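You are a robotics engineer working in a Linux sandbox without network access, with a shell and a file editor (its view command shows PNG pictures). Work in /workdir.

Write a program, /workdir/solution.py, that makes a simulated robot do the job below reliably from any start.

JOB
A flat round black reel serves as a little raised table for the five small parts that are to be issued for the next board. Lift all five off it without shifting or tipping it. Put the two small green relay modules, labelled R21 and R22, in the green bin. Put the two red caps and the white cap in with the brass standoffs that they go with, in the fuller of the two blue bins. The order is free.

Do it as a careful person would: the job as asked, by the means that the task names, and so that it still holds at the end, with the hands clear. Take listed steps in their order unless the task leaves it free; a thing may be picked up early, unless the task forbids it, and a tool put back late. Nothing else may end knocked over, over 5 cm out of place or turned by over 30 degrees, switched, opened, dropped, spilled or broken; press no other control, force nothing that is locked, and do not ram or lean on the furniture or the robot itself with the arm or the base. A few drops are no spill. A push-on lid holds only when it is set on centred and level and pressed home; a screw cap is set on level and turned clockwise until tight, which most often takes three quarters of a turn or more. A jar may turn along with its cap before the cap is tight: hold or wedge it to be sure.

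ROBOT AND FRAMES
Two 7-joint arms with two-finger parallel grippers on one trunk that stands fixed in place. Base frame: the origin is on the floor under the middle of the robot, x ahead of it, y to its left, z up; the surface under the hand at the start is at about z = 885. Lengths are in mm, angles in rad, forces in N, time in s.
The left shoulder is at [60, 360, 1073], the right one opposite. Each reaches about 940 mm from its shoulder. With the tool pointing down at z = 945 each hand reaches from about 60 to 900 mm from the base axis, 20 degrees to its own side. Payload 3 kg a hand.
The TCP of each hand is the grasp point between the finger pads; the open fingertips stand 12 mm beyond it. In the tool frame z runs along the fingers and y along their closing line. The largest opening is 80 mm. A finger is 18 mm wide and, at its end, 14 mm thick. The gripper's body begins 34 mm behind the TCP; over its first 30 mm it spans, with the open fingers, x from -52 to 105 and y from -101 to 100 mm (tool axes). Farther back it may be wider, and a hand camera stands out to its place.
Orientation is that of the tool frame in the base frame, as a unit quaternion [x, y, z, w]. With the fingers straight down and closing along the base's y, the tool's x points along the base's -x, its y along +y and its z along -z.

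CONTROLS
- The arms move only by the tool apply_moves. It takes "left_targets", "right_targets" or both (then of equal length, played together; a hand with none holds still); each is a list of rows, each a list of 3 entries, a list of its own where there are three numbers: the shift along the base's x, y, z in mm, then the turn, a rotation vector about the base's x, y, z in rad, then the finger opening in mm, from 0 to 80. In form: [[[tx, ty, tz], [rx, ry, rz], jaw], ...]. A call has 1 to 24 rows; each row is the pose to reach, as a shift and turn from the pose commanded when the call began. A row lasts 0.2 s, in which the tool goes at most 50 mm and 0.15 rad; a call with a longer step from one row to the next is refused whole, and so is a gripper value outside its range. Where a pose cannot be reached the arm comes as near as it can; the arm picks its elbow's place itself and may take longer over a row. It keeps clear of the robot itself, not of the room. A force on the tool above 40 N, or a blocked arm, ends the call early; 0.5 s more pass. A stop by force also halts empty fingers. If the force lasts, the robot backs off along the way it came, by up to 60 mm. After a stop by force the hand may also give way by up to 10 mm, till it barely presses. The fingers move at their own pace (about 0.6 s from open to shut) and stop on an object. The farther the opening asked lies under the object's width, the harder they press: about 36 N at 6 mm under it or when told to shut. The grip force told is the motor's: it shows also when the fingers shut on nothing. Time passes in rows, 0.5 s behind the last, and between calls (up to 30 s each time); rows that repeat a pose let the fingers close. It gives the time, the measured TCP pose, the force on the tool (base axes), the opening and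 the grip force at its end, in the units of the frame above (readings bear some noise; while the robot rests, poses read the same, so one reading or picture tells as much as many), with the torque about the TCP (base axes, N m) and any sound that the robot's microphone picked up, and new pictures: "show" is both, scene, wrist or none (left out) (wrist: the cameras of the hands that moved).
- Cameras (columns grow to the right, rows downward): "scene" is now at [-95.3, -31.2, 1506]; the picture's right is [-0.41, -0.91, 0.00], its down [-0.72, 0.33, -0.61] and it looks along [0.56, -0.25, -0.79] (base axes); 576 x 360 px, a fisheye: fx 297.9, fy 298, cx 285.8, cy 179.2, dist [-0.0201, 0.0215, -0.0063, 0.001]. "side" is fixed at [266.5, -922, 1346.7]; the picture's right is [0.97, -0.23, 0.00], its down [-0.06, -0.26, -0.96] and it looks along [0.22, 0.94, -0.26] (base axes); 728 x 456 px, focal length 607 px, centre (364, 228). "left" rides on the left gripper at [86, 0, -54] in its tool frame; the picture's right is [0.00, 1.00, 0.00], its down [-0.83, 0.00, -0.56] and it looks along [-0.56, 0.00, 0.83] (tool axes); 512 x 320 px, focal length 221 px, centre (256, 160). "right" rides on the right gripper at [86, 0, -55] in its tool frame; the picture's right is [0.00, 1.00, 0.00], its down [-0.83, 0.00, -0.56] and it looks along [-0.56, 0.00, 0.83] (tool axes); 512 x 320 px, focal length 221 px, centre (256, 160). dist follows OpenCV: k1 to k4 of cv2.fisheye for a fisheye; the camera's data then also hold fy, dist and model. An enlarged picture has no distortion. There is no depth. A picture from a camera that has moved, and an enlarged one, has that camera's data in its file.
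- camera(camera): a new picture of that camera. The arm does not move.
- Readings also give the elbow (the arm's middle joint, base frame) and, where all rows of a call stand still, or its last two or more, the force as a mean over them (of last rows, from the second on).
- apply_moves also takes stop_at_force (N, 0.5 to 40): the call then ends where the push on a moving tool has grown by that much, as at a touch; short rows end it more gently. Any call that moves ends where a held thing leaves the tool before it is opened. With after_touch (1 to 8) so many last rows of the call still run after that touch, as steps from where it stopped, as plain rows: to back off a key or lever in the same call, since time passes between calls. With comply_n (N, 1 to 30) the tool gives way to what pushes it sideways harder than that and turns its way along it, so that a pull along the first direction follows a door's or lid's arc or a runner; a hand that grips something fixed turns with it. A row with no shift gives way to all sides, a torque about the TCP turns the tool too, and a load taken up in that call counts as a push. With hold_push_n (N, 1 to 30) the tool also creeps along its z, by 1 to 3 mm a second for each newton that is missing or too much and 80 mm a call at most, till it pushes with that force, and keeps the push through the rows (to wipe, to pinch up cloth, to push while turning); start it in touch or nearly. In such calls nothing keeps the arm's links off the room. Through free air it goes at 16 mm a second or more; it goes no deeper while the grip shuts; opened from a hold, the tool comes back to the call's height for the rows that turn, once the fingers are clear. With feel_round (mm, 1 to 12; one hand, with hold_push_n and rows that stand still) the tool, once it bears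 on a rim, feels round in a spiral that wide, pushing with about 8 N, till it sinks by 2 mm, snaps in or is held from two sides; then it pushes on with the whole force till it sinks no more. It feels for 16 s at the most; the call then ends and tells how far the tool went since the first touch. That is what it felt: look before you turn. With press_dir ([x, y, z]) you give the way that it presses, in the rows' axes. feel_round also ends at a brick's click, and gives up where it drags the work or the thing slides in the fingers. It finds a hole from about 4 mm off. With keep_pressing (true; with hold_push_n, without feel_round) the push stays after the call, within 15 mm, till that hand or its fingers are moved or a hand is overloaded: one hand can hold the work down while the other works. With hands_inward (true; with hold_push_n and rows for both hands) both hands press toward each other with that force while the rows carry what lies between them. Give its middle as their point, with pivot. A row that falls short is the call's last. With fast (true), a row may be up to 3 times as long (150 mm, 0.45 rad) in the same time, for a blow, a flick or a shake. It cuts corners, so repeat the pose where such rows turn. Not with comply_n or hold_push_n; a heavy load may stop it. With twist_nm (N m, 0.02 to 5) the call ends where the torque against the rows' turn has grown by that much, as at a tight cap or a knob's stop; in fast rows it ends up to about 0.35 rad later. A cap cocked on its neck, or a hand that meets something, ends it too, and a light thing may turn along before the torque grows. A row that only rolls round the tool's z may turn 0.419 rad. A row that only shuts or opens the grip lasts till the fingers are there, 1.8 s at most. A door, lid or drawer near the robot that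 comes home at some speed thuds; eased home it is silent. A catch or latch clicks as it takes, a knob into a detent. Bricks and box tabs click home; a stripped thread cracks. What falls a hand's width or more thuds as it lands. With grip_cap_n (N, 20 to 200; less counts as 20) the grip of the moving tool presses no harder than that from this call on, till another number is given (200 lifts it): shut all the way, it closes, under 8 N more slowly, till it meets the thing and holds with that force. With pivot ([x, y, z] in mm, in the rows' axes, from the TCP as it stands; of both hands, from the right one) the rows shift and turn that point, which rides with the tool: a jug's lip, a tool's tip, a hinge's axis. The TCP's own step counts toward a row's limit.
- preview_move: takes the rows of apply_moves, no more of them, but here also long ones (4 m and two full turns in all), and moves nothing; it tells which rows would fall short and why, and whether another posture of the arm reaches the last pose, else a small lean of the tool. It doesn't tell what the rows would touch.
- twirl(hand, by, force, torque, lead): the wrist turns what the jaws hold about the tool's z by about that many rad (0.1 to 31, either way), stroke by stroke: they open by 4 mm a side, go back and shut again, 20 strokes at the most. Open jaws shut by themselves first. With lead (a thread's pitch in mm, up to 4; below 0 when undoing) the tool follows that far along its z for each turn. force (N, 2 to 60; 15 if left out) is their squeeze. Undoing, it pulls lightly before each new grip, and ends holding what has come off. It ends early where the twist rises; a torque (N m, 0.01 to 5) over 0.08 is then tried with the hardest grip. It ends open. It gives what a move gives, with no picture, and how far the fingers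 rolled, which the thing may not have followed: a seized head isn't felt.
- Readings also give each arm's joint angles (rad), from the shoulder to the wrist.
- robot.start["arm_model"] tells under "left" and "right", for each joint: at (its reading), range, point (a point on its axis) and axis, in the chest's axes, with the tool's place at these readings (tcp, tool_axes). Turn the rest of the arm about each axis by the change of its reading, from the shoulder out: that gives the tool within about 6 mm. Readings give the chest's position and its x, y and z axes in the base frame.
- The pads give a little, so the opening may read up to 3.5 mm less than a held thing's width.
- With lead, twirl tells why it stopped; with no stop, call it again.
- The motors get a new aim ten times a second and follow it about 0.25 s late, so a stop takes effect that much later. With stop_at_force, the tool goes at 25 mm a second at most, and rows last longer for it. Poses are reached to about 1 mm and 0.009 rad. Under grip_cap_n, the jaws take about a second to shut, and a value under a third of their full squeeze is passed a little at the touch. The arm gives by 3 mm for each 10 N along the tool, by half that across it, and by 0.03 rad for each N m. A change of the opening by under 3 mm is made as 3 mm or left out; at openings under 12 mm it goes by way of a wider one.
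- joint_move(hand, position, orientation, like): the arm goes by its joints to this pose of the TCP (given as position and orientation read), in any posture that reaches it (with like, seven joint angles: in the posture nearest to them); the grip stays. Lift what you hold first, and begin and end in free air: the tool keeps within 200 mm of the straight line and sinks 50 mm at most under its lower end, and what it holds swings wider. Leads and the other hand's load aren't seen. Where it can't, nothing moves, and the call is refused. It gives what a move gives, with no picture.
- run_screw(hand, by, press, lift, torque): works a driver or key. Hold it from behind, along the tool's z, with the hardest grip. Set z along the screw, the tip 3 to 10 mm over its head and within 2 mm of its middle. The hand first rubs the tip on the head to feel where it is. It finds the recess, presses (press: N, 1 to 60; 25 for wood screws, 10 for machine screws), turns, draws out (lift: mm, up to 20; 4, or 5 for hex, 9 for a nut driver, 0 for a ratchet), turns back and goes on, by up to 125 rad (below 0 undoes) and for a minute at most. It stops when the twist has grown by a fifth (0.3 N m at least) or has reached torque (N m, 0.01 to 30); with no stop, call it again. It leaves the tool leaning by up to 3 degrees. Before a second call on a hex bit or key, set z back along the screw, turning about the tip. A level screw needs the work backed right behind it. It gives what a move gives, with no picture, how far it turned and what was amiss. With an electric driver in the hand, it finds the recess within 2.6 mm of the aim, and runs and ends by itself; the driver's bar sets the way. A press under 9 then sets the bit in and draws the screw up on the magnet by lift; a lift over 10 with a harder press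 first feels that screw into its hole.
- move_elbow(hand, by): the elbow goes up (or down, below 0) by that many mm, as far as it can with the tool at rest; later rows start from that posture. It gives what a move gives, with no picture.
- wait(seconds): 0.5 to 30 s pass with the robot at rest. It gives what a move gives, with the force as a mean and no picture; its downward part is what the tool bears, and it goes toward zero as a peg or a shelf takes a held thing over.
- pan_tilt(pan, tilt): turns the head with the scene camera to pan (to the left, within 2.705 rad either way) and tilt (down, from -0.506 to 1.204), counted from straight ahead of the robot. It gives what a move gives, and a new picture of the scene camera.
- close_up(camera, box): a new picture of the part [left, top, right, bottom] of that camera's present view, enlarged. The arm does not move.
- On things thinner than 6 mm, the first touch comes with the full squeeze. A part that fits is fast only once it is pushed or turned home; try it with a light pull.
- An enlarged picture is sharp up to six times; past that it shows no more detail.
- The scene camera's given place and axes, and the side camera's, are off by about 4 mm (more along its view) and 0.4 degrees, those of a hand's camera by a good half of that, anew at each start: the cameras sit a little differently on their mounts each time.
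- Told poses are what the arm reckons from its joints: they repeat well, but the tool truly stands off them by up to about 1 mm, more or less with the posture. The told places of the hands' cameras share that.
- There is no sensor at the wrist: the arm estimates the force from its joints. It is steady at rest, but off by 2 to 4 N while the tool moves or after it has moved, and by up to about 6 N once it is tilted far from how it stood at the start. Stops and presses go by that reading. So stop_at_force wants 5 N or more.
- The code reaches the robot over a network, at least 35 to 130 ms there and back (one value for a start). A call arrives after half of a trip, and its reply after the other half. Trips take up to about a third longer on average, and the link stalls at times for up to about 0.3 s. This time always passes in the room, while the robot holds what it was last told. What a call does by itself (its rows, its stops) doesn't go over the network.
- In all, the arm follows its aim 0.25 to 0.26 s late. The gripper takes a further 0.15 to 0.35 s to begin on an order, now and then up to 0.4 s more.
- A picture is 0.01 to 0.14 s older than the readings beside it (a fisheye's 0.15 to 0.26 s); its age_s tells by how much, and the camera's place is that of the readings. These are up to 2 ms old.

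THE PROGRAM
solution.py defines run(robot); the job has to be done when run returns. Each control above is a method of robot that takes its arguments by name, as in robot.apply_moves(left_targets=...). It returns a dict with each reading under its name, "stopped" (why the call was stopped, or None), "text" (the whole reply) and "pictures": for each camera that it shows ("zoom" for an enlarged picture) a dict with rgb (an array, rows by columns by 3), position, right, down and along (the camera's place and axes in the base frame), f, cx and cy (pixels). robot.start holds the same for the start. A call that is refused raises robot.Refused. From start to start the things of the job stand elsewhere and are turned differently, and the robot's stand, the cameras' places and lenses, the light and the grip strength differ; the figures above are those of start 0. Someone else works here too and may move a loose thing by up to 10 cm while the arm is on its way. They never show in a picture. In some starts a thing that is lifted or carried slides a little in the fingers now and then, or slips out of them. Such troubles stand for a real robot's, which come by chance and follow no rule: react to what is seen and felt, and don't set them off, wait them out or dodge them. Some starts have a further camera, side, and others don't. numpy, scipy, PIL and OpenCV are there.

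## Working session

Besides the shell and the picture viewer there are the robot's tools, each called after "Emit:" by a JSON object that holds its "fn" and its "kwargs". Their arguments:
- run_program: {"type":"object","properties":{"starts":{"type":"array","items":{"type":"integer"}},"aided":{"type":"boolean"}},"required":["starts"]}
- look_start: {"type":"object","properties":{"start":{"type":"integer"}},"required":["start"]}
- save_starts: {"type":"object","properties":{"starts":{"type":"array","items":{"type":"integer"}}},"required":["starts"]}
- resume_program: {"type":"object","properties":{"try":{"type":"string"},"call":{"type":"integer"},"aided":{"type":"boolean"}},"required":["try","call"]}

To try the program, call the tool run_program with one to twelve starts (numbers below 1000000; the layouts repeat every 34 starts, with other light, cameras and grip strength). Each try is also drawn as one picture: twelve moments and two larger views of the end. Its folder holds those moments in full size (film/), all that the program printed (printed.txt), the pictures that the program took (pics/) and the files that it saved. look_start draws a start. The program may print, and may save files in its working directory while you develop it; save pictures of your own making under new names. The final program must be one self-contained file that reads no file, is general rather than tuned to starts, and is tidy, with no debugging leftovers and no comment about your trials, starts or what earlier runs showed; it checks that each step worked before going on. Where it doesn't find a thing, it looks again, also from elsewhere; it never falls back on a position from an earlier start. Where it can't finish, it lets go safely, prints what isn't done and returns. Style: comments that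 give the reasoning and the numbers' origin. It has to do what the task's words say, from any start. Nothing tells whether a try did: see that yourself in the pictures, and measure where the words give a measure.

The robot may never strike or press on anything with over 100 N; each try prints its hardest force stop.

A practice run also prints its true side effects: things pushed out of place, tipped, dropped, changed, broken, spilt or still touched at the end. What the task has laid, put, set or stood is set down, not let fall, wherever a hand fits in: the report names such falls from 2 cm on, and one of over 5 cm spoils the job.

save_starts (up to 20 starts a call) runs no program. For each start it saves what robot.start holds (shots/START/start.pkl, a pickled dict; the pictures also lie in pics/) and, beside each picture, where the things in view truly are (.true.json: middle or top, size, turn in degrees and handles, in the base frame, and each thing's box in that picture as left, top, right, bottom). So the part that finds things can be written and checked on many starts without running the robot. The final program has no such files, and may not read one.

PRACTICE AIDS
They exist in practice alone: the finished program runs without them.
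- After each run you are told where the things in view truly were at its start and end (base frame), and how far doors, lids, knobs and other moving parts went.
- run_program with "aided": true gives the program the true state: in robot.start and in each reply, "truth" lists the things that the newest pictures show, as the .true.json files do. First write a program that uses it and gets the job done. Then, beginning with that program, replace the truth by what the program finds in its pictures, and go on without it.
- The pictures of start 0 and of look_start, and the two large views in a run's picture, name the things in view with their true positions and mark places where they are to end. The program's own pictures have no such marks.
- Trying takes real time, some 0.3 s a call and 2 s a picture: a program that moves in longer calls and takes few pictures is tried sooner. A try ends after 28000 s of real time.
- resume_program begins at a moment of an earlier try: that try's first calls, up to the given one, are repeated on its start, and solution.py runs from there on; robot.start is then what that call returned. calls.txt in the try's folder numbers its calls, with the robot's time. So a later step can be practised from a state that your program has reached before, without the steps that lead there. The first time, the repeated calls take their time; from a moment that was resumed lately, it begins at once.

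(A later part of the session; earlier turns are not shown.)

```bash
cd /workdir && cat build.sh && wc -l src/* && cat src/a_geom.py src/b_view.py
```

```text
#!/bin/bash
cd /workdir; cat src/[a-y]_*.py > solution.py; [ "$1" = dbg ] && cat src/z_dbg.py >> solution.py; python3 -m py_compile solution.py; wc -l solution.py
   99 src/a_geom.py
  207 src/b_view.py
  125 src/c_find.py
  160 src/d_arm.py
  149 src/e_plan.py
  394 src/f_job.py
   69 src/z_dbg.py
 1203 total
"""Clears five small parts off a reel: relay modules to the green bin, caps to the fuller blue bin.

Every thing has a small model of coloured convex solids, whose outline is fitted to the colour
edges in the pictures. The reel tips under a push that the arm cannot feel, so each grip and each
set-down is chosen by its computed clearance, and checked in a last picture from close by.
Lengths are in mm and angles in rad; a pose is a 4 x 4 matrix in the base frame.
"""
import itertools

import cv2
import numpy as np
from scipy.spatial.transform import Rotation

BENCH = 885.0                   # height of the bench, from the task
UP = np.array([0.0, 0.0, 1.0])
SHOULDER = {'left': np.array([60.0, 360.0]), 'right': np.array([60.0, -360.0])}


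class Trouble(Exception):
    """A step did not work out; the caller looks again or gives up."""


def by_merit(option):
    """Sorts tuples that begin with their merit, the best first."""
    return -option[0]


# ---------------------------------------------------------------- geometry

def turned(rotvec):
    return Rotation.from_rotvec(rotvec).as_matrix()


def frame(place, axes=np.eye(3)):
    pose = np.eye(4)
    pose[:3, :3], pose[:3, 3] = axes, place
    return pose


def level(x, y, z, yaw=0.0):
    return frame([x, y, z], turned(yaw * UP))


def carry(pose, points):
    return np.asarray(points, float) @ pose[:3, :3].T + pose[:3, 3]


def raised(pose, by):
    return frame(by * UP) @ pose


def heading(pose):
    return np.arctan2(pose[1, 0], pose[0, 0])


def apart(a, b):
    """Level distance between two poses."""
    return np.linalg.norm(a[:2, 3] - b[:2, 3])


def box(xs, ys, zs):
    return np.array(list(itertools.product(xs, ys, zs)), float)


def drum(radius, zs, x=0.0, y=0.0, corners=16):
    angles = np.arange(corners) * 2 * np.pi / corners
    return np.array([[x + radius * np.cos(a), y + radius * np.sin(a), z] for a in angles for z in zs])


# ---------------------------------------------------------------- models
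# Sizes were triangulated from enlarged hand camera pictures. Each origin is the middle of the
# thing's foot, but the reel's is the middle of its top. Solids are listed from the bottom up.

REEL_RADIUS, REEL_HEIGHT = 89.0, 80.0
REEL = [('dark', drum(REEL_RADIUS, (-13, 0), corners=40))]

RELAY = np.array([14.0, 3.1, 17.6])                          # middle of the relay's top
MODULE = [('green', box((-40, 40), (-26, 26), (0, 1.6))),               # board
          ('white', box((17.5, 37.6), (-20, -9), (1.6,))),              # its label
          ('blue', box((4.6, 23.5), (-4.5, 10.7), (1.6, 17.6))),        # relay
          ('white', box((6, 22), (-0.7, 7.3), (17.6,))),                # its label
          (None, drum(4.3, (1.6, 16), -26, 10.4, 8)),                   # capacitor
          ('green', box((-27.5, -7.7), (-23.7, -10), (1.6, 23.7)))]     # terminal block
ON_EDGE, UPSIDE_DOWN = turned([np.pi / 2, 0, 0]), turned([np.pi, 0, 0])     # how a fallen part may lie


def cap_model(colour):
    return [(colour, drum(9, (0, 12))), (colour, drum(5, (12, 18)))]


def bin_model(colour):
    """A bin's x runs from its low front to its high back, whose rim has a flange."""
    body = np.vstack([box((-80,), (-48, 48), (0, 32.5)), box((-21.5,), (-48, 48), (44,)),
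                      box((75,), (-48, 48), (0, 44))])
    return [(colour, body), (colour, box((-21.5, 83), (-52.7, 52.7), (41.5, 44)))]


MODELS = {'reel': REEL, 'module': MODULE, 'red cap': cap_model('red'), 'white cap': cap_model('white'),
          'green bin': bin_model('green'), 'blue bin': bin_model('blue')}


# ---------------------------------------------------------------- pictures

def ramp(values, low, high):
    return np.clip((values - low) / (high - low), 0, 1).astype(np.float32)


def sample(image, pixels):
    """The image at these (column, row) places; 0 outside of it."""
    flat = np.asarray(pixels, np.float32).reshape(len(pixels), -1, 2)
    values = cv2.remap(image, flat[..., 0], flat[..., 1], cv2.INTER_LINEAR)
    return values.reshape(np.shape(pixels)[:-1] + image.shape[2:])


class View:
    """A picture with its camera, and a map from 0 to 1 for each colour of interest."""

    def __init__(self, picture, shift=np.zeros(3), covers=()):
        self.picture = picture
        self.axes = np.array([picture['right'], picture['down'], picture['along']], float)
        self.eye = np.array(picture['position'], float) + shift
        self.focal = np.array([picture['f'], picture.get('fy') or picture['f']], float)
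        self.centre = np.array([picture['cx'], picture['cy']]) - 0.5     # told from the first pixel's corner
        self.size = np.array(picture['rgb'].shape[1::-1])
        self.covers = list(covers)                  # convex solids that hide what lies behind them

        # Colour cast and exposure differ, so the bright greys (mostly bench) are scaled to 1.
        rgb = cv2.GaussianBlur(picture['rgb'].astype(np.float32), (0, 0), 0.7)
        top, bottom = rgb.max(2), rgb.min(2)
        grey = bottom > 0.65 * top
        bright = grey & (top >= np.percentile(top[grey] if grey.any() else top, 70))
        self.rgb = rgb / np.maximum(np.median(rgb[bright], axis=0) if bright.any() else 0, 130)
        r, g, b = cv2.split(self.rgb.astype(np.float32))
        # Ratios hold in the shade too; the 0.3 keeps the grain of black things from counting.
        # Orange cords and brass have more green than blue, the red caps have not.
        self.maps = {'green': ramp((g - np.maximum(r, b)) / (g + 0.3), 0.04, 0.34),
                     'blue': ramp((b - np.maximum(r, g)) / (b + 0.3), 0.08, 0.46),
                     'red': ramp((r - g - 3 * np.maximum(g - b, 0)) / (r + 0.3), 0.12, 0.52),
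                     'brass': ramp((np.minimum(r, g) - b) / (r + 0.3), 0.05, 0.2)}
        self.maps['white'] = ramp(self.rgb.min(2), 0.3, 1.0) * (1 - self.maps['brass'])
        # Against the beige bench a white cap shows only by its hue: about 4 % more blue than red.
        hue = cv2.GaussianBlur((b - r) / ((b + r) / 2 + 0.1), (0, 0), 0.8)
        self.maps['cool'] = ramp(hue, 0.005, 0.05) * ramp(hue, 0.14, 0.09) * ramp(self.rgb.min(2), 0.35, 0.5)
        # Green counts as half dark: it may be a module on the reel as well as the bin beside it.
        self.maps['dark'] = ramp(self.rgb.min(2), 0.85, 0.3) * (1 - 0.6 * self.maps['green'])

    def project(self, points):
        local = (np.asarray(points, float) - self.eye) @ self.axes.T
        across, depth = local[..., :2], local[..., 2:]
        if self.picture.get('model') != 'fisheye':
            return self.centre + self.focal * across / np.maximum(depth, 1.0)
        radius = np.maximum(np.linalg.norm(across, axis=-1, keepdims=True), 1e-9)
        angle = np.arctan2(radius, depth)
        bent = angle * np.polyval([*self.picture['dist'][::-1], 1], angle ** 2)
        return self.centre + self.focal * across * bent / radius

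    def scale(self, point):
        """Pixels to the mm at this point."""
        return self.focal[0] / max(np.linalg.norm(point - self.eye), 1.0)

    def shows(self, pixels, margin=3):
        """Which pixels lie in the picture and behind none of the covers."""
        seen = np.all((pixels >= margin) & (pixels < self.size - margin), axis=-1)
        for cover in self.covers:
            seen &= Hull(self.project(cover)).outside(pixels) > margin
        return seen

    def colour_at(self, colour, points):
        return sample(self.maps[colour], self.project(points))


class Hull:
    """The convex outline of some pixels."""

    def __init__(self, pixels):
        self.order = cv2.convexHull(pixels.astype(np.float32), returnPoints=False).ravel()
        self.corners = pixels[self.order]
        sides = np.roll(self.corners, -1, 0) - self.corners
        self.lengths = np.maximum(np.linalg.norm(sides, axis=1), 1e-6)
        self.normals = sides[:, ::-1] * [1, -1] / self.lengths[:, None]         # outward

    def outside(self, pixels):
        """About how far each pixel lies outside; below 0 inside."""
        return (pixels @ self.normals.T - np.sum(self.corners * self.normals, 1)).max(-1)


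def outline(view, model, pose):
    """Yields the colour edges that the model shows: colour, points on them, outward picture normals."""
    from_above = (view.eye - pose[:3, 3]) @ pose[:3, 2] > 0
    solids = [(colour, carry(pose, points)) for colour, points in model[::1 if from_above else -1]]
    hulls = [Hull(view.project(points)) for _, points in solids]
    spacing = max(3.0, max(hull.lengths.sum() for hull in hulls) / 120)
    for i, ((colour, points), hull) in enumerate(zip(solids, hulls)):
        if colour is None:
            continue
        ends = np.cumsum(hull.lengths)
        along = np.arange(spacing / 2, ends[-1], spacing)
        side = np.searchsorted(ends, along)
        ring = points[hull.order]
        share = ((ends[side] - along) / hull.lengths[side])[:, None]
        spots = ring[side] * share + np.roll(ring, -1, 0)[side] * (1 - share)
        pixels = view.project(spots)
        seen = np.ones(len(spots), bool)
        for j, (other, _) in enumerate(solids):
            if j != i and (j > i or other == colour):       # hidden, or no change of colour there
                seen &= hulls[j].outside(pixels) > -0.3
        if seen.any():
            yield colour, spots[seen], hull.normals[side[seen]]


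def edge_offsets(image, pixels, normals, reach):
    """How far out along each normal the map falls most clearly, and by how much it falls there."""
    steps = np.arange(-np.ceil(reach) - 2.5, np.ceil(reach) + 2.6, 0.5)
    profile = sample(image, pixels[:, None] + normals[:, None] * steps[:, None])
    fall = (profile[:, :-10] + profile[:, 2:-8] - profile[:, 8:-2] - profile[:, 10:]) / 2
    steps = steps[5:-5]
    best = np.argmax(fall * np.exp(-0.5 * (steps / reach) ** 2), axis=1)
    height = fall[np.arange(len(best)), best]
    crest = np.maximum(fall - 0.7 * height[:, None], 0) * (np.abs(steps - steps[best, None]) <= 2.5)
    return crest @ steps / np.maximum(crest.sum(1), 1e-6), height


class Thing:
    """A thing as last seen. Its support is the share of its outline that the pictures bore out."""

    def __init__(self, kind, pose, model=None, support=0.0):
        self.kind, self.pose, self.model, self.support = kind, pose, model or MODELS[kind], support
        self.place = pose[:3, 3]
        self.solids = [carry(pose, points) for _, points in self.model]
        corners = np.vstack(self.solids)
        self.middle, self.foot = (corners.min(0) + corners.max(0)) / 2, corners[:, 2].min()

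    def at(self, pose, support=0.0):
        return Thing(self.kind, pose, self.model, support)


# How far a fit may stray from its first guess: along x, y, z, then about them.
NUDGE = np.array([1, 1, 0.01, 1e-4, 1e-4, 0.01])
UPRIGHT = np.array([30, 30, 0.01, 1e-4, 1e-4, 0.5])
ANY_HEIGHT = np.array([30, 30, 30, 1e-4, 1e-4, 0.5])
ANY_TILT = np.array([30, 30, 0.01, 0.4, 0.4, 0.5])
ANY_WAY = np.array([30, 30, 30, 0.4, 0.4, 0.5])


def fit(views, thing, reach, freedom=UPRIGHT):
    """Pulls a thing's model onto its edges in the views, from up to `reach` away (robust Gauss-Newton)."""
    pose = thing.pose
    strayed = np.zeros(6)
    for span in [*np.geomspace(max(reach, 2.0), 2.0, 6), None]:
        rows, misses, weights, hits, shown = [], [], [], [], []
        for view in views:
            scale = view.scale(pose[:3, 3])
            for colour, spots, normals in outline(view, thing.model, pose):
                pixels = view.project(spots)
                width = max(3.0, (span or 3.0) * scale)
                miss, height = edge_offsets(view.maps[colour], pixels, normals, width)
                slope = np.stack([np.sum((view.project(spots + axis) - pixels) * normals, 1)
                                  for axis in np.eye(3)], 1)
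                rows.append(np.hstack([slope, np.cross(spots - pose[:3, 3], slope)]) / width)
                misses.append(miss / width)
                shown.append(view.shows(pixels))
                weights.append(shown[-1] * ramp(height, 0.1, 0.3))
                hits.append(shown[-1] & (height > 0.15) & (np.abs(miss) < max(1.5, 1.2 * scale)))
        if sum(map(np.sum, shown)) < 8:
            return thing.at(pose)
        if span is None:                            # a glimpse of under 40 % can't bear a thing out in full
            shown = np.concatenate(shown)
            return thing.at(pose, np.concatenate(hits).sum() / max(shown.sum(), 0.4 * len(shown)))
        rows, misses, weights = np.vstack(rows), np.concatenate(misses), np.concatenate(weights)
        step, stiffness = np.zeros(6), np.diag(freedom ** -2.0)
        for _ in range(5):
            weighted = rows.T * (4 * weights / (1 + ((misses - rows @ step) / 0.3) ** 2))
            step = np.linalg.solve(weighted @ rows + stiffness, weighted @ misses - stiffness @ strayed)
        strayed += step
        pose = frame(pose[:3, 3] + step[:3], turned(step[3:]) @ pose[:3, :3])


def finger_shift(picture, tool, opening):
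    """Where a hand camera truly sits against its told place, in tool axes; None if not seen.

    The dark pads meet the light fingers in a V, which shows the same against any background.
    """
    view = View(picture)
    light = view.rgb.mean(2).astype(np.float32)
    share = np.linspace(0.2, 0.85, 10)[:, None]
    spots, normals = [], []
    for side, arm in itertools.product((-1, 1), ([0, 0, 14.0], [-17.0, 0, 0])):
        line = carry(tool, [10.9, side * (opening / 2 + 8.3), -5.45] + share * arm)
        way = np.diff(view.project(line[[0, -1]]), axis=0)[0]
        normal = way[::-1] * [1, -1] / np.linalg.norm(way)
        spots.append(line)
        normals.append(np.tile(normal * np.sign(normal[0] * side), (len(line), 1)))
    spots, normals = np.vstack(spots), np.vstack(normals)

    def contrast(shifts):
        pixels = view.project(spots - (shifts @ tool[:3, :3].T)[:, None])
        rise = sample(light, pixels + 1.2 * normals) - sample(light, pixels - 1.2 * normals)
        return np.prod(np.maximum(rise.reshape(len(shifts), 4, -1).mean(2), 0), 1) ** 0.25

    shift = np.zeros(3)
    for span, step in ((11, 0.8), (1.0, 0.125)):        # the mount is off by some mm, most along the view
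        ticks = np.arange(-span, span + 0.01, step)
        shifts = shift + box(ticks, ticks, ticks)
        scores = contrast(shifts)
        shift = shifts[scores.argmax()]
    return shift if scores.max() > 0.06 else None
```

```bash
cd /workdir && cat src/c_find.py src/d_arm.py
```

```text
# ---------------------------------------------------------------- finding things

def patches(view, colour, middle, extent, shape, limit, least=0.2):
    """Where a level patch of this colour stands out from its surroundings: (pose, by how much).

    The search covers `extent` to each side of `middle`, at that height. The patch's shape is a
    rectangle of half sides a and b, grown by a radius.
    """
    a, b, radius = shape
    step = np.clip((b + radius) / 8, 1.5, 4)
    band = 3 * step
    ticks = np.arange(-extent - a - radius - 2 * band, extent + a + radius + 2 * band, step)
    points = middle + np.dstack([*np.meshgrid(ticks, ticks, indexing='ij'), np.zeros((len(ticks),) * 2)])
    chart = view.colour_at(colour, points)
    half = int((np.hypot(a, b) + radius + 2 * band) / step) + 1
    x, y = step * np.mgrid[-half:half + 1, -half:half + 1]
    yaws = np.arange(0, np.pi, np.pi / 18) if a else np.zeros(1)
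    scores = []
    for c, s in zip(np.cos(yaws), np.sin(yaws)):
        out = np.hypot(np.maximum(abs(c * x + s * y) - a, 0), np.maximum(abs(c * y - s * x) - b, 0)) - radius
        inside, around = out <= 0, (out > band) & (out <= 2 * band)
        scores.append(cv2.filter2D(chart, -1, inside / inside.sum() - around / around.sum()))
    score, turn = np.max(scores, 0), np.argmax(scores, 0)
    score[np.abs(points - middle).max(2) > extent] = 0
    poses = []
    while len(poses) < limit and score.max() > least:
        at = np.unravel_index(score.argmax(), score.shape)
        poses.append((level(*points[at], yaws[turn[at]]), score[at]))
        score[np.linalg.norm(points - points[at], axis=2) < 1.6 * (b + radius)] = 0
    return poses


# Colour, patch, the patch's height over the thing's origin and that origin's over the bench.
# The blue bins stand on a plinth 28 mm high. The reel's height is measured again from close by.
FIXTURES = {'reel': ('dark', (0, 0, 84), 0, REEL_HEIGHT),
            'green bin': ('green', (70, 42, 8), 30, 0),
            'blue bin': ('blue', (70, 42, 8), 35, 28)}


def best_fit(views, guesses, reach, freedom):
    """Fits each guess, and the best two again from nearer."""
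    rough = sorted((fit(views, guess, reach, freedom) for guess in guesses), key=lambda t: -t.support)
    return max((fit(views, thing, reach / 3, freedom) for thing in rough[:2]), key=lambda t: t.support)


def distinct(rated, gap):
    """Of (merit, thing) pairs, the things that have no better one within `gap`; the best first."""
    kept = []
    for _, thing in sorted(rated, key=by_merit):
        if all(np.linalg.norm(thing.middle - other.middle) > gap for other in kept):
            kept.append(thing)
    return kept


def find_fixtures(views, kind, middle, extent):
    """The reel or the bins near `middle`, likeliest first. With two views their height is measured."""
    colour, shape, above, height = FIXTURES[kind]
    middle, rated = np.array([*middle[:2], BENCH + height + above]), []
    for seed, contrast in patches(views[0], colour, middle, extent, shape, 3 + int(extent / 60)):
        thing = best_fit(views, [Thing(kind, seed @ level(0, 0, -above, turn)) for turn in (0, np.pi)], 25,
                         ANY_HEIGHT if len(views) > 1 else UPRIGHT)
        if thing.support > 0.55:                    # green boards have a bin's size, but not its plain colour
            rated.append((thing.support * contrast, thing))
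    return distinct(rated, 90)


def find_modules(views, floor, extent, ground):
    """Yields (merit, module). They are known by the blue relay, or else by the plain green back."""
    model = [(None if colour == ground else colour, points) for colour, points in MODULE]
    turns = [level(0, 0, 0, yaw) for yaw in np.arange(12) * np.pi / 6]
    for seed, _ in patches(views[0], 'blue', floor + 13 * UP, extent + 15, (0, 0, 9), 4, 0.15):
        flat = [Thing('module', seed @ turn @ frame([*-RELAY[:2], -13]), model) for turn in turns]
        part = best_fit(views, flat, 9, UPRIGHT)
        yield part.support + 0.1, part              # flat on the floor is likeliest, and measured best
        if part.support < 0.7:
            on_edge = [part.at(seed @ turn @ frame([0, 0, 16], ON_EDGE) @ frame(-RELAY * [1, 1, 0.5]))
                       for turn in turns]
            part = best_fit(views, flat + on_edge, 12, ANY_WAY)
            yield part.support, part
    if ground != 'green':
        for seed, _ in patches(views[0], 'green', floor + 19 * UP, extent, (34, 20, 5), 4, 0.35):
            back = best_fit(views, [Thing('module', seed @ frame([0, 0, 0], UPSIDE_DOWN), model)], 12, ANY_WAY)
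            # A bare rectangle is weaker evidence, and the same both ways round: it rests on its high side.
            part = min((back.at(back.pose @ turn, back.support) for turn in turns[::6]),
                       key=lambda way: abs(way.foot - floor[2]))
            yield part.support - 0.25, part


def find_caps(views, kind, floor, extent, ground):
    """Yields (merit, cap), standing or lying. Lettering and glints are told from it by their dark gaps."""
    # White on the bench has a soft outline; there it has to stand out as a clean patch instead.
    faint = (kind, ground) == ('white cap', 'bench')
    colour, contrast, allowance = ('cool', 0.62, 0.25) if faint else (kind.split()[0], 0.2, 0.0)
    core = np.vstack([drum(6, (3, 9)), drum(3, (6,)), drum(2, (14,), corners=8)])

    def merit(cap):
        gaps = np.mean([view.colour_at(colour, carry(cap.pose, core)) < 0.2 for view in views])
        return cap.support - 2.5 * gaps + allowance

    for seed, _ in patches(views[0], colour, floor + 9 * UP, extent, (0, 0, 8), 8, contrast):
        part = fit(views, Thing(kind, raised(seed, -9), cap_model(colour)), 5)
        yield merit(part) + 0.1, part
        if merit(part) < 0.75:
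            lying = [part.at(seed @ level(0, 0, 0, yaw) @ frame([0, 8, 0], ON_EDGE))
                     for yaw in np.arange(8) * np.pi / 4]
            part = best_fit(views, [part, *lying], 6, ANY_WAY if len(views) > 1 else ANY_TILT)
            yield merit(part), part


def find_parts(views, kind, floor, extent, ground=None):
    """The parts of a kind that rest on a level floor, within `extent` of that point on it."""
    if kind == 'module':
        rated = find_modules(views, floor, extent, ground)
    else:
        rated = find_caps(views, kind, floor, extent, ground)
    return distinct([(merit, part) for merit, part in rated if merit > 0.5 and -7 < part.foot - floor[2] < 25],
                    25 if kind == 'module' else 14)


def brass_share(view, container):
    """The share of a bin's floor that brass covers."""
    floor = box(np.arange(-70, 71, 2), np.arange(-42, 43, 2), (15,))
    return view.colour_at('brass', carry(container.pose, floor)).mean()


# ---------------------------------------------------------------- arms

DOWN = np.diag([-1.0, 1.0, -1.0])           # tool axes with the fingers down and the camera toward the robot
HAND_EYE = np.array([85.6, 0.0, -55.2])     # the hand camera in tool axes, from the task
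FINGERTIP = 12.0


def pointing(place, yaw, lean=0.0):
    """A tool pose with the fingers down. Leaning lifts the camera's side."""
    return frame(place, turned(yaw * UP) @ turned([0, lean, 0]) @ DOWN)


def finger_solids(opening):
    """Tip and root of each finger in tool axes; the root is cranked outward, 26 mm in all."""
    solids = []
    for side in (-1, 1):
        def slab(z, inner, outer):
            return box((-10, 10), side * (opening / 2 + np.array([inner, outer])), (z,))
        solids += [np.vstack([slab(FINGERTIP, 0, 14), slab(-6, 0, 14)]),
                   np.vstack([slab(-6, 0, 14), slab(-21, 12, 26), slab(-34, 12, 26)])]
    return solids


class Arm:
    def __init__(self, robot, side):
        self.robot, self.side = robot, side
        self.shoulder = SHOULDER[side]
        self.eye_shifts = []
        self.read(robot.start)
        self.home = self.joints
        self.aim, self.jaw = self.pose, 80.0
        self.yaw = self.unwound(self.pose)[3]
        if side in robot.start['pictures']:
            self.calibrate(robot.start['pictures'][side])

    def read(self, reply):
        self.pose = frame(reply[self.side + '_position'],
                          Rotation.from_quat(reply[self.side + '_orientation']).as_matrix())
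        self.opening = reply[self.side + '_grip_width']
        self.joints = list(reply[self.side + '_joint angles'])

    def is_wound(self):
        """Joints 1 and 3 can wind up against each other on long moves, which costs reach."""
        return abs(self.joints[2]) > 1.3

    def unwind(self, pose):
        """Goes to a pose by the joints, into the posture of the start; tells if it could."""
        try:
            self.read(self.robot.joint_move(hand=self.side, position=pose[:3, 3].tolist(), like=self.home,
                                            orientation=Rotation.from_matrix(pose[:3, :3]).as_quat().tolist()))
        except self.robot.Refused:
            return False
        self.aim, self.yaw = self.pose, self.unwound(self.pose)[3]
        return True

    def bearing(self, pose):
        return np.arctan2(*(pose[:2, 3] - self.shoulder)[::-1])

    def middle_yaw(self, pose):
        """The yaw at which the last wrist joint is mid-range; it turns 2.9 rad either way."""
        return self.bearing(pose) + (0.95 if self.side == 'right' else -0.95)

    def unwound(self, pose, near=None):
        """A pose as x, y, z, yaw and a level tilt vector; the yaw lies within pi of `near`."""
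        axis = np.cross(-UP, pose[:3, 2])
        tilt = axis / max(np.linalg.norm(axis), 1e-9) * np.arccos(np.clip(-pose[2, 2], -1, 1))
        near = self.middle_yaw(pose) if near is None else near
        yaw = heading(turned(-tilt) @ pose[:3, :3] @ DOWN)
        return np.array([*pose[:3, 3], near + (yaw - near + np.pi) % (2 * np.pi) - np.pi, *tilt[:2]])

    def strain(self, pose):
        """0 for an easy pose, about 1 at the limits of the reach or of the wrist's turn.

        The wrist lies 207 mm behind the TCP and 88 mm aside, at most 719 mm from the shoulder.
        """
        behind = pose[:3, 3] - 207 * pose[:3, 2] - [*self.shoulder, 1073]
        along = behind @ pose[:3, 2]
        stretch = np.hypot(np.linalg.norm(behind - along * pose[:3, 2]) - 88, along)
        twist = abs(self.unwound(pose)[3] - self.middle_yaw(pose))
        return max(0, (stretch - 690) / 25, (290 - stretch) / 70, (twist - 2.5) / 0.8)

    def base(self):
        """Rows count from the commanded pose. The measured one, when near it, also takes out the sag."""
        return self.pose if np.linalg.norm(self.pose[:3, 3] - self.aim[:3, 3]) < 4 else self.aim

    def path(self, poses, step, turn):
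        """Unwound poses along straight legs. Small corrections never spin the wrist the long way round."""
        states = [self.unwound(self.base(), self.yaw)]
        for pose in poses:
            start = states[-1]
            goal = self.unwound(pose, start[3])
            if np.linalg.norm(goal[:2] - start[:2]) > 40 or abs(goal[3] - start[3]) > 0.3:
                goal = self.unwound(pose)
            way = goal - start
            count = max(np.linalg.norm(way[:3]) / step, (abs(way[3]) + np.linalg.norm(way[4:])) / turn, 1)
            states += list(np.linspace(start, goal, int(np.ceil(count)) + 1)[1:])
        return states[1:]

    def rows(self, states):
        base = self.base()
        return [[(state[:3] - base[:3, 3]).tolist(),
                 Rotation.from_matrix(turned([*state[4:], 0]) @ turned(state[3] * UP) @ DOWN
                                      @ base[:3, :3].T).as_rotvec().tolist(), self.jaw] for state in states]

    def can_follow(self, poses):
        try:
            reply = self.robot.preview_move(**{self.side + '_targets': self.rows(self.path(poses, 600, 1.2))})
        except self.robot.Refused:
            return False
        return 'fall short' not in reply['text']

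    def follow(self, poses, step=42.0, **options):
        """Goes through the poses and tells why it was stopped, or None."""
        states = self.path(poses, step, 0.12)
        states.append(states[-1])                   # a still row lets the hand settle for a picture
        for first in range(0, len(states), 22):
            part = states[first:first + 22]
            rows = self.rows(part)
            reply = self.robot.apply_moves(**{self.side + '_targets': rows}, **options)
            self.read(reply)
            if reply['stopped']:
                self.aim = self.pose
                misses = [np.abs(self.unwound(self.pose, state[3]) - state) for state in part]
                self.yaw = part[np.argmin(np.dot(misses, [1, 1, 1, 100, 100, 100]))][3]      # where it got to
                return reply['stopped']
            self.aim = frame(self.aim[:3, 3] + rows[-1][0], turned(rows[-1][1]) @ self.aim[:3, :3])
            self.yaw = part[-1][3]
        return None

    def grip(self, jaw):
        self.jaw = float(jaw)
        still = [[0.0] * 3, [0.0] * 3, self.jaw]
        self.read(self.robot.apply_moves(**{self.side + '_targets': [still] * 2}))
        return self.opening

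    def calibrate(self, picture):
        if len(self.eye_shifts) < 3 and self.opening > 75:
            shift = finger_shift(picture, self.pose, self.opening)
            self.eye_shifts += [] if shift is None else [shift]

    def view(self, covers=()):
        picture = self.robot.camera(camera=self.side)['pictures'][self.side]
        self.calibrate(picture)
        shift = self.pose[:3, :3] @ np.median(self.eye_shifts or [np.zeros(3)], axis=0)
        fingers = [carry(self.pose, solid) for solid in finger_solids(self.opening)]
        return View(picture, shift, [*fingers, *covers])


def vantage(point, yaw, slant, distance, lowest, holding):
    """A tool pose whose camera sees the point along a line that slants so far from the vertical.

    The camera's axis is 0.59 off the fingers'. The point is put 0.19 above that axis, clear of the
    fingers, or 0.36 to be clear of what they hold.
    """
    sight = 0.23 if holding else 0.4
    pose = pointing(point, yaw, sight + slant) @ frame(-HAND_EYE)
    away = pose[:3, :3] @ [np.sin(sight), 0.0, -np.cos(sight)]
    return frame(away * max(distance, (lowest - pose[2, 3]) / away[2])) @ pose
```

```bash
cd /workdir && cat src/e_plan.py src/z_dbg.py
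```

```text
# ---------------------------------------------------------------- clearances

ROOMY = 7.0                     # a clearance beyond this is no better; places are known to about 1.5
BIN_FLOOR, BIN_RIM = 3.0, 44.0
BIN_FRONT, BIN_BACK, BIN_SIDE = -77.0, 72.5, 46.5           # the inner faces of a bin's walls
BIN_WALLS = [box((BIN_BACK, 83), (-53, 53), (BIN_RIM,)), box((-80, BIN_FRONT), (-49, 49), (32.5,)),
             *(box((-45, 83), (side * BIN_SIDE, side * 53), (BIN_RIM,)) for side in (-1, 1)),
             *(box((-80, -45), (side * BIN_SIDE, side * 49), (39.5,)) for side in (-1, 1))]
MODULE_BULK = box(np.linspace(-40, 40, 17), np.linspace(-26, 26, 11), (0, 23.7))
# The hand behind its fingers: the long body, the round wrist flange and the camera's bracket.
HAND = np.vstack([box((-19, -6, 6, 19), np.linspace(-101, 101, 26), (-34,)),
                  box((-32, 32), np.linspace(-101, 101, 26), (-43, -65, -90)),
                  box(np.linspace(-32, 32, 9), (-101, 101), (-43, -65, -90)),
                  drum(52, np.arange(-45, -130, -12), corners=48), drum(42, (-45,), corners=32),
                  box(np.linspace(33, 105, 10), np.linspace(-25, 25, 7), (-34, -64))])


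def hand_points(opening):
    """Points on the hand's surface in tool axes, 4 to 8 mm apart."""
    fingers = [box(np.linspace(-9, 9, 5), side * (opening / 2 + np.linspace(crank, 14 + crank, 4)), (z,))
               for side in (-1, 1) for z in np.arange(FINGERTIP, -34, -3)
               for crank in [np.interp(-z, (6, 21), (0, 12))]]
    return np.vstack([*fingers, HAND])


def columns(things):
    """What the hand must keep off, as (outline from above, top): it comes and goes vertically."""
    solids = []
    for thing in things:
        if thing.kind == 'reel':                    # 5 mm wider than it is, since a graze would tip it
            solids.append(carry(thing.pose, drum(REEL_RADIUS + 5, (0,), corners=32)))
        elif thing.kind.endswith('bin'):
            solids += [carry(thing.pose, wall) for wall in BIN_WALLS]
        else:
            solids += [solid for solid in thing.solids if len(solid) > 4]     # all but the flat labels
    return [(Hull(solid[:, :2]), solid[:, 2].max()) for solid in solids]


def clearance(points, obstacles):
    """The least gap between each set of points and the columns. Heights are known better and count double."""
    x, y, z = np.ascontiguousarray(points.reshape(-1, 3).T)
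    gaps = np.full(len(x), ROOMY)
    for hull, top in obstacles:
        (left, near), (right, far) = hull.corners.min(0) - ROOMY, hull.corners.max(0) + ROOMY
        at = np.flatnonzero((z < top + ROOMY / 2) & (x > left) & (x < right) & (y > near) & (y < far))
        gaps[at] = np.minimum(gaps[at], np.maximum(hull.outside(np.c_[x[at], y[at]]), 2 * (z[at] - top)))
    return gaps.reshape(points.shape[:-1]).min(-1)


def is_inside(part, container):
    x, y, z = carry(np.linalg.inv(container.pose), part.middle)
    return BIN_FRONT < x < BIN_BACK and abs(y) < BIN_SIDE and z < BIN_RIM + 3


def is_on_board(part, module):
    return np.all(np.abs(carry(np.linalg.inv(module.pose), part.middle)[:2]) < [43, 29])


class Grip:
    """A way to hold a part: the tool's pose in the part's frame, the width there, and its drawback.

    The stance is the part's pose on a level floor, as it will be set down.
    """

    def __init__(self, pose, width, cost, stance=np.eye(4)):
        self.pose, self.width, self.cost, self.stance = pose, width, cost, stance
        self.wide, self.loose = width + 12, width + 6       # openings to come in and to let go


def grips(part):
    """Yields the ways to hold a part. Large leans reach what has fallen beside the reel."""
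    def height(lean):                               # the fingertips stay 3 mm over the board or the ground
        return 3 + FINGERTIP * np.cos(lean) + 9 * abs(np.sin(lean))

    leans = (0, 0.25, -0.25, 0.5, 0.75)
    if part.kind != 'module':
        for yaw, lean in itertools.product(np.arange(24) * np.pi / 12, leans):
            tool = pointing([*part.middle[:2], part.foot + 0.5 + height(lean)], yaw, lean)
            yield Grip(np.linalg.inv(part.pose) @ tool, 18.0, 6 * abs(lean))
        return
    # By the relay: the 1.6 mm board can't be pinched without touching the reel. Closing along
    # the board's length, the fingers move 2 mm aside to pass the terminal block.
    for quarter, lean in itertools.product(range(4), leans):
        along = quarter % 2
        tool = pointing([RELAY[0], RELAY[1] + 2 * along, 1.6 + height(lean)], quarter * np.pi / 2, lean)
        yield Grip(tool, (15.2, 18.9)[along], 0.7 * along + 6 * abs(lean))
    # Fallen on its back it is taken across the board, and on its edge by relay and board together.
    on_back, on_edge = frame([0, 0, 23.7], UPSIDE_DOWN), frame([0, 12, 26], ON_EDGE)
    for yaw, lean in itertools.product((0, np.pi), leans):
        tool = pointing([RELAY[0], 12 - RELAY[2] / 2, 35], yaw, lean)
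        yield Grip(np.linalg.inv(on_edge) @ tool, RELAY[2], 6 * abs(lean), on_edge)
        for x, roll in itertools.product((-20, 0, 20), (-0.2, 0, 0.2)):
            tool = frame([x, 0, 26.7], turned([roll, 0, 0])) @ pointing([0, 0, 0], yaw, lean)
            yield Grip(np.linalg.inv(on_back) @ tool, 52.0, 6 * abs(lean) + 0.05 * abs(x), on_back)


def module_spots(container, grip, obstacles, reel, first):
    """Yields (merit, tool pose) for setting a module down: the best at each end of the bin, for each turn.

    Two modules fit side by side across the bin. The first leaves 68 mm free, at the end away from
    the reel if it can, where the hand has most room. Where the hand can't go all the way down, it
    may let go a little higher; 28 mm is on top of the other module.
    """
    body = carry(grip.stance, np.vstack([MODULE_BULK, carry(grip.pose, hand_points(grip.loose))]))
    body = body[body[:, 2] < REEL_HEIGHT + 30]                  # nothing stands higher
    for quarter in range(4):
        length, sideways = ((40, (-10, 0, 10)), (26, (-3, 0, 3)))[quarter % 2]
        places = box(np.arange(BIN_FRONT + length + 4, BIN_BACK - length - 3, 4), sideways, (0, 6, 12, 28))
        spot = container.pose @ level(0, 0, BIN_FLOOR, quarter * np.pi / 2)
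        shifts = places @ container.pose[:3, :3].T
        room = clearance(carry(spot, body) + shifts[:, None], obstacles)
        merit = room - 0.4 * places[:, 2]
        if first:
            free = np.maximum(places[:, 0] - BIN_FRONT, BIN_BACK - places[:, 0]) - length
            outward = container.place - reel.place
            merit -= 0.5 * np.maximum(68 - free, 0) + 0.03 * shifts[:, :2] @ outward[:2] / np.hypot(*outward[:2])
        for end in (places[:, 0] < 0, places[:, 0] >= 0):
            best = np.argmax(np.where(end & (room > 3), merit, -np.inf))
            if end[best] and room[best] > 3:
                yield merit[best], frame(shifts[best]) @ spot @ grip.stance @ grip.pose


def cap_spots(arm, container, grip, obstacles, view):
    """Yields (merit, tool pose) for setting a cap down in a bin, as deep as the hand can go.

    The bin is far, so the hand leans outward as little as will reach. The heap of standoffs, about
    25 mm high where it is dense, ends the way down early; best is a low stop with no drop left.
    """
    hand = np.vstack([hand_points(grip.loose), drum(9, (15.5, 0), corners=8)])
    under_cap, under_fingers = box((-6, 0, 6), (-6, 0, 6), (0,)), box((-8, 0, 8), np.linspace(-26, 26, 9), (0,))
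    lifts = np.arange(0, 31, 3)
    for x, y, swing in itertools.product(np.arange(-55, 56, 10), np.arange(-24, 25, 12), (-0.35, 0, 0.35)):
        spot = container.pose @ level(x, y, BIN_FLOOR + 16)
        yaw = arm.bearing(spot) + np.pi + swing
        for lean in np.arange(0, 0.8, 0.05):
            tool = pointing(spot[:3, 3], yaw, lean)
            if arm.strain(raised(tool, 55)) < 0.5:
                break
        else:
            continue
        free = clearance(carry(tool, hand) + lifts[:, None, None] * UP, obstacles) > 5
        if free.any():
            lift, flat = lifts[free.argmax()], level(*spot[:3, 3], yaw)
            bed, heap = (np.minimum(40 * view.colour_at('brass', carry(flat, patch)).mean(), 25)
                         for patch in (under_cap, under_fingers))
            stop = max(lift, bed, heap)
            yield ROOMY - 0.1 * stop - 0.3 * (stop - bed) - abs(swing), raised(tool, lift)


# ======== development shim (not part of the final program) ========
import pickle as _pk, time as _tm, sys as _sys
_NAMES={'relay module':'mod','red dust cap':'red','white dust cap':'wht','green pass bin':'gbin','main standoff bin':'bbin','spare standoff bin':'sbin','component reel':'reel','flux cleaner pot':'pot'}
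class _Spy:
    def __init__(s,robot):
        s._r=robot; s.start=robot.start; s.Refused=robot.Refused; s._n=0; s._seen={}; s.truth=robot.start.get('truth',[])
        s._f=open('replies.pkl','wb'); _pk.dump(('start',{},dict(robot.start)),s._f)
    def __getattr__(s,name):
        def call(**kw):
            s._n+=1
            if name=='apply_moves' and _DROP[0] is not None:
                key='left_targets' if 'left_targets' in kw else 'right_targets'; rows=kw[key]
                if _DROP[0]<len(rows):
                    k=_DROP[0]; _DROP[0]=None; _say('DROP at row',k,'of',len(rows))
                    kw={**kw,key:rows[:k]+[[a,b,45.0] for a,b,_ in (rows+rows[-1:]*3)[k:k+3]][:24-k]}
                    kw.pop('stop_at_force',None)
                    s._r.apply_moves(**kw)
                    kw={key:[[[0,0,0],[0,0,0],0.0]]*3}
                    r=dict(s._r.apply_moves(**kw)); r['stopped']='the held thing left the tool (induced)'
                    _pk.dump((name,kw,r),s._f); return r
                _DROP[0]-=len(rows)
            try: r=getattr(s._r,name)(**kw)
            except s.Refused as e:
                _say('REFUSED',name,str(e)[:200]); _pk.dump((name,kw,None),s._f); raise
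            _pk.dump((name,kw,dict(r)),s._f); s._f.flush()
            s.truth=r.get('truth',s.truth)
            cur={(_NAMES[t['name']],*map(int,t['centre']),int(t['yaw']),int(t['tilt'])) for t in s.truth if t['name'] in _NAMES and 'centre' in t}
            new=sorted(c for c in cur if c not in s._seen); s._seen.update({c:1 for c in cur})
            if name in('apply_moves','joint_move'):
                h=kw.get('hand') or ('left' if 'left_targets' in kw else 'right')
                _say(f"#{s._n} {r['clock']:.0f}s {h[0]} {np.round(r[h+'_position']).astype(int).tolist()} w={r[h+'_grip_width']}",*(['JOINT',r[h+'_joint angles']] if name=='joint_move' else []),(r['stopped'] or '')[:110],*new)
            elif name=='preview_move':
                if 'fall short' in r['text']: _say(f'#{s._n} preview',r['text'][:260].replace('\n',' '))
            else: _say(f'#{s._n}',name,*new)
            return r
        return call
_LOG=None; _DROP=[None]
def _say(*a):
    print(*a,file=_LOG,flush=True)
def _fmt(x):
    if isinstance(x,Thing): return f'<{x.kind} {np.round(carry(x.pose,[0,0,{'module':11.85,'red cap':9,'white cap':9}.get(x.kind,0)]),1).tolist()} y{np.degrees(heading(x.pose)):.0f} t{np.degrees(np.arccos(np.clip(x.pose[2,2],-1,1))):.0f} s{x.support:.2f}>'
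    if isinstance(x,Grip): return f'<grip w{x.width} {np.round(x.pose[:3,3],1).tolist()} c{x.cost:.1f} y{np.degrees(heading(x.pose@frame([0,0,0],DOWN))):.0f}>'
    if isinstance(x,(list,tuple)): return '['+' '.join(map(_fmt,x))+']'
    if isinstance(x,np.ndarray): return str(np.round(x[:3,3] if x.shape==(4,4) else x).tolist())
    if isinstance(x,(View,Arm,Job)): return getattr(x,'side','.')
    return f'{x:.2f}' if isinstance(x,float) else str(x)
def _trace(owner,name,only=None):
    f=owner[name] if isinstance(owner,dict) else getattr(owner,name)
    def g(*a,**k):
        caller=_sys._getframe(1).f_code.co_name; t=_tm.time()
        r=f(*a,**k)
        if name=='spots': r=list(r)
        if only is None or caller in only: _say('   ',name,_fmt([x for x in a if isinstance(x,str)]),'->',_fmt(r[:2] if name=='spots' else r),f'({_tm.time()-t:.1f}s)' if _tm.time()-t>3 and name=='plan' else '')
        return r
    if isinstance(owner,dict): owner[name]=g
    else: setattr(owner,name,g)
_trace(globals(),'fit',('pick','set_down','overview'))
for _n in ('find_fixtures','find_parts'): _trace(globals(),_n)
_trace(Job,'strays_near')
_trace(Job,'plan'); _trace(Job,'spots',('set_down',))
_run=run; _print=print
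def print(*a,**k):
    if 'file' not in k: _print('!!!',*a,file=_LOG,flush=True)
    _print(*a,**k)
def run(robot):
    global _LOG
    _LOG=open('log.txt','w'); _run(_Spy(robot))
```

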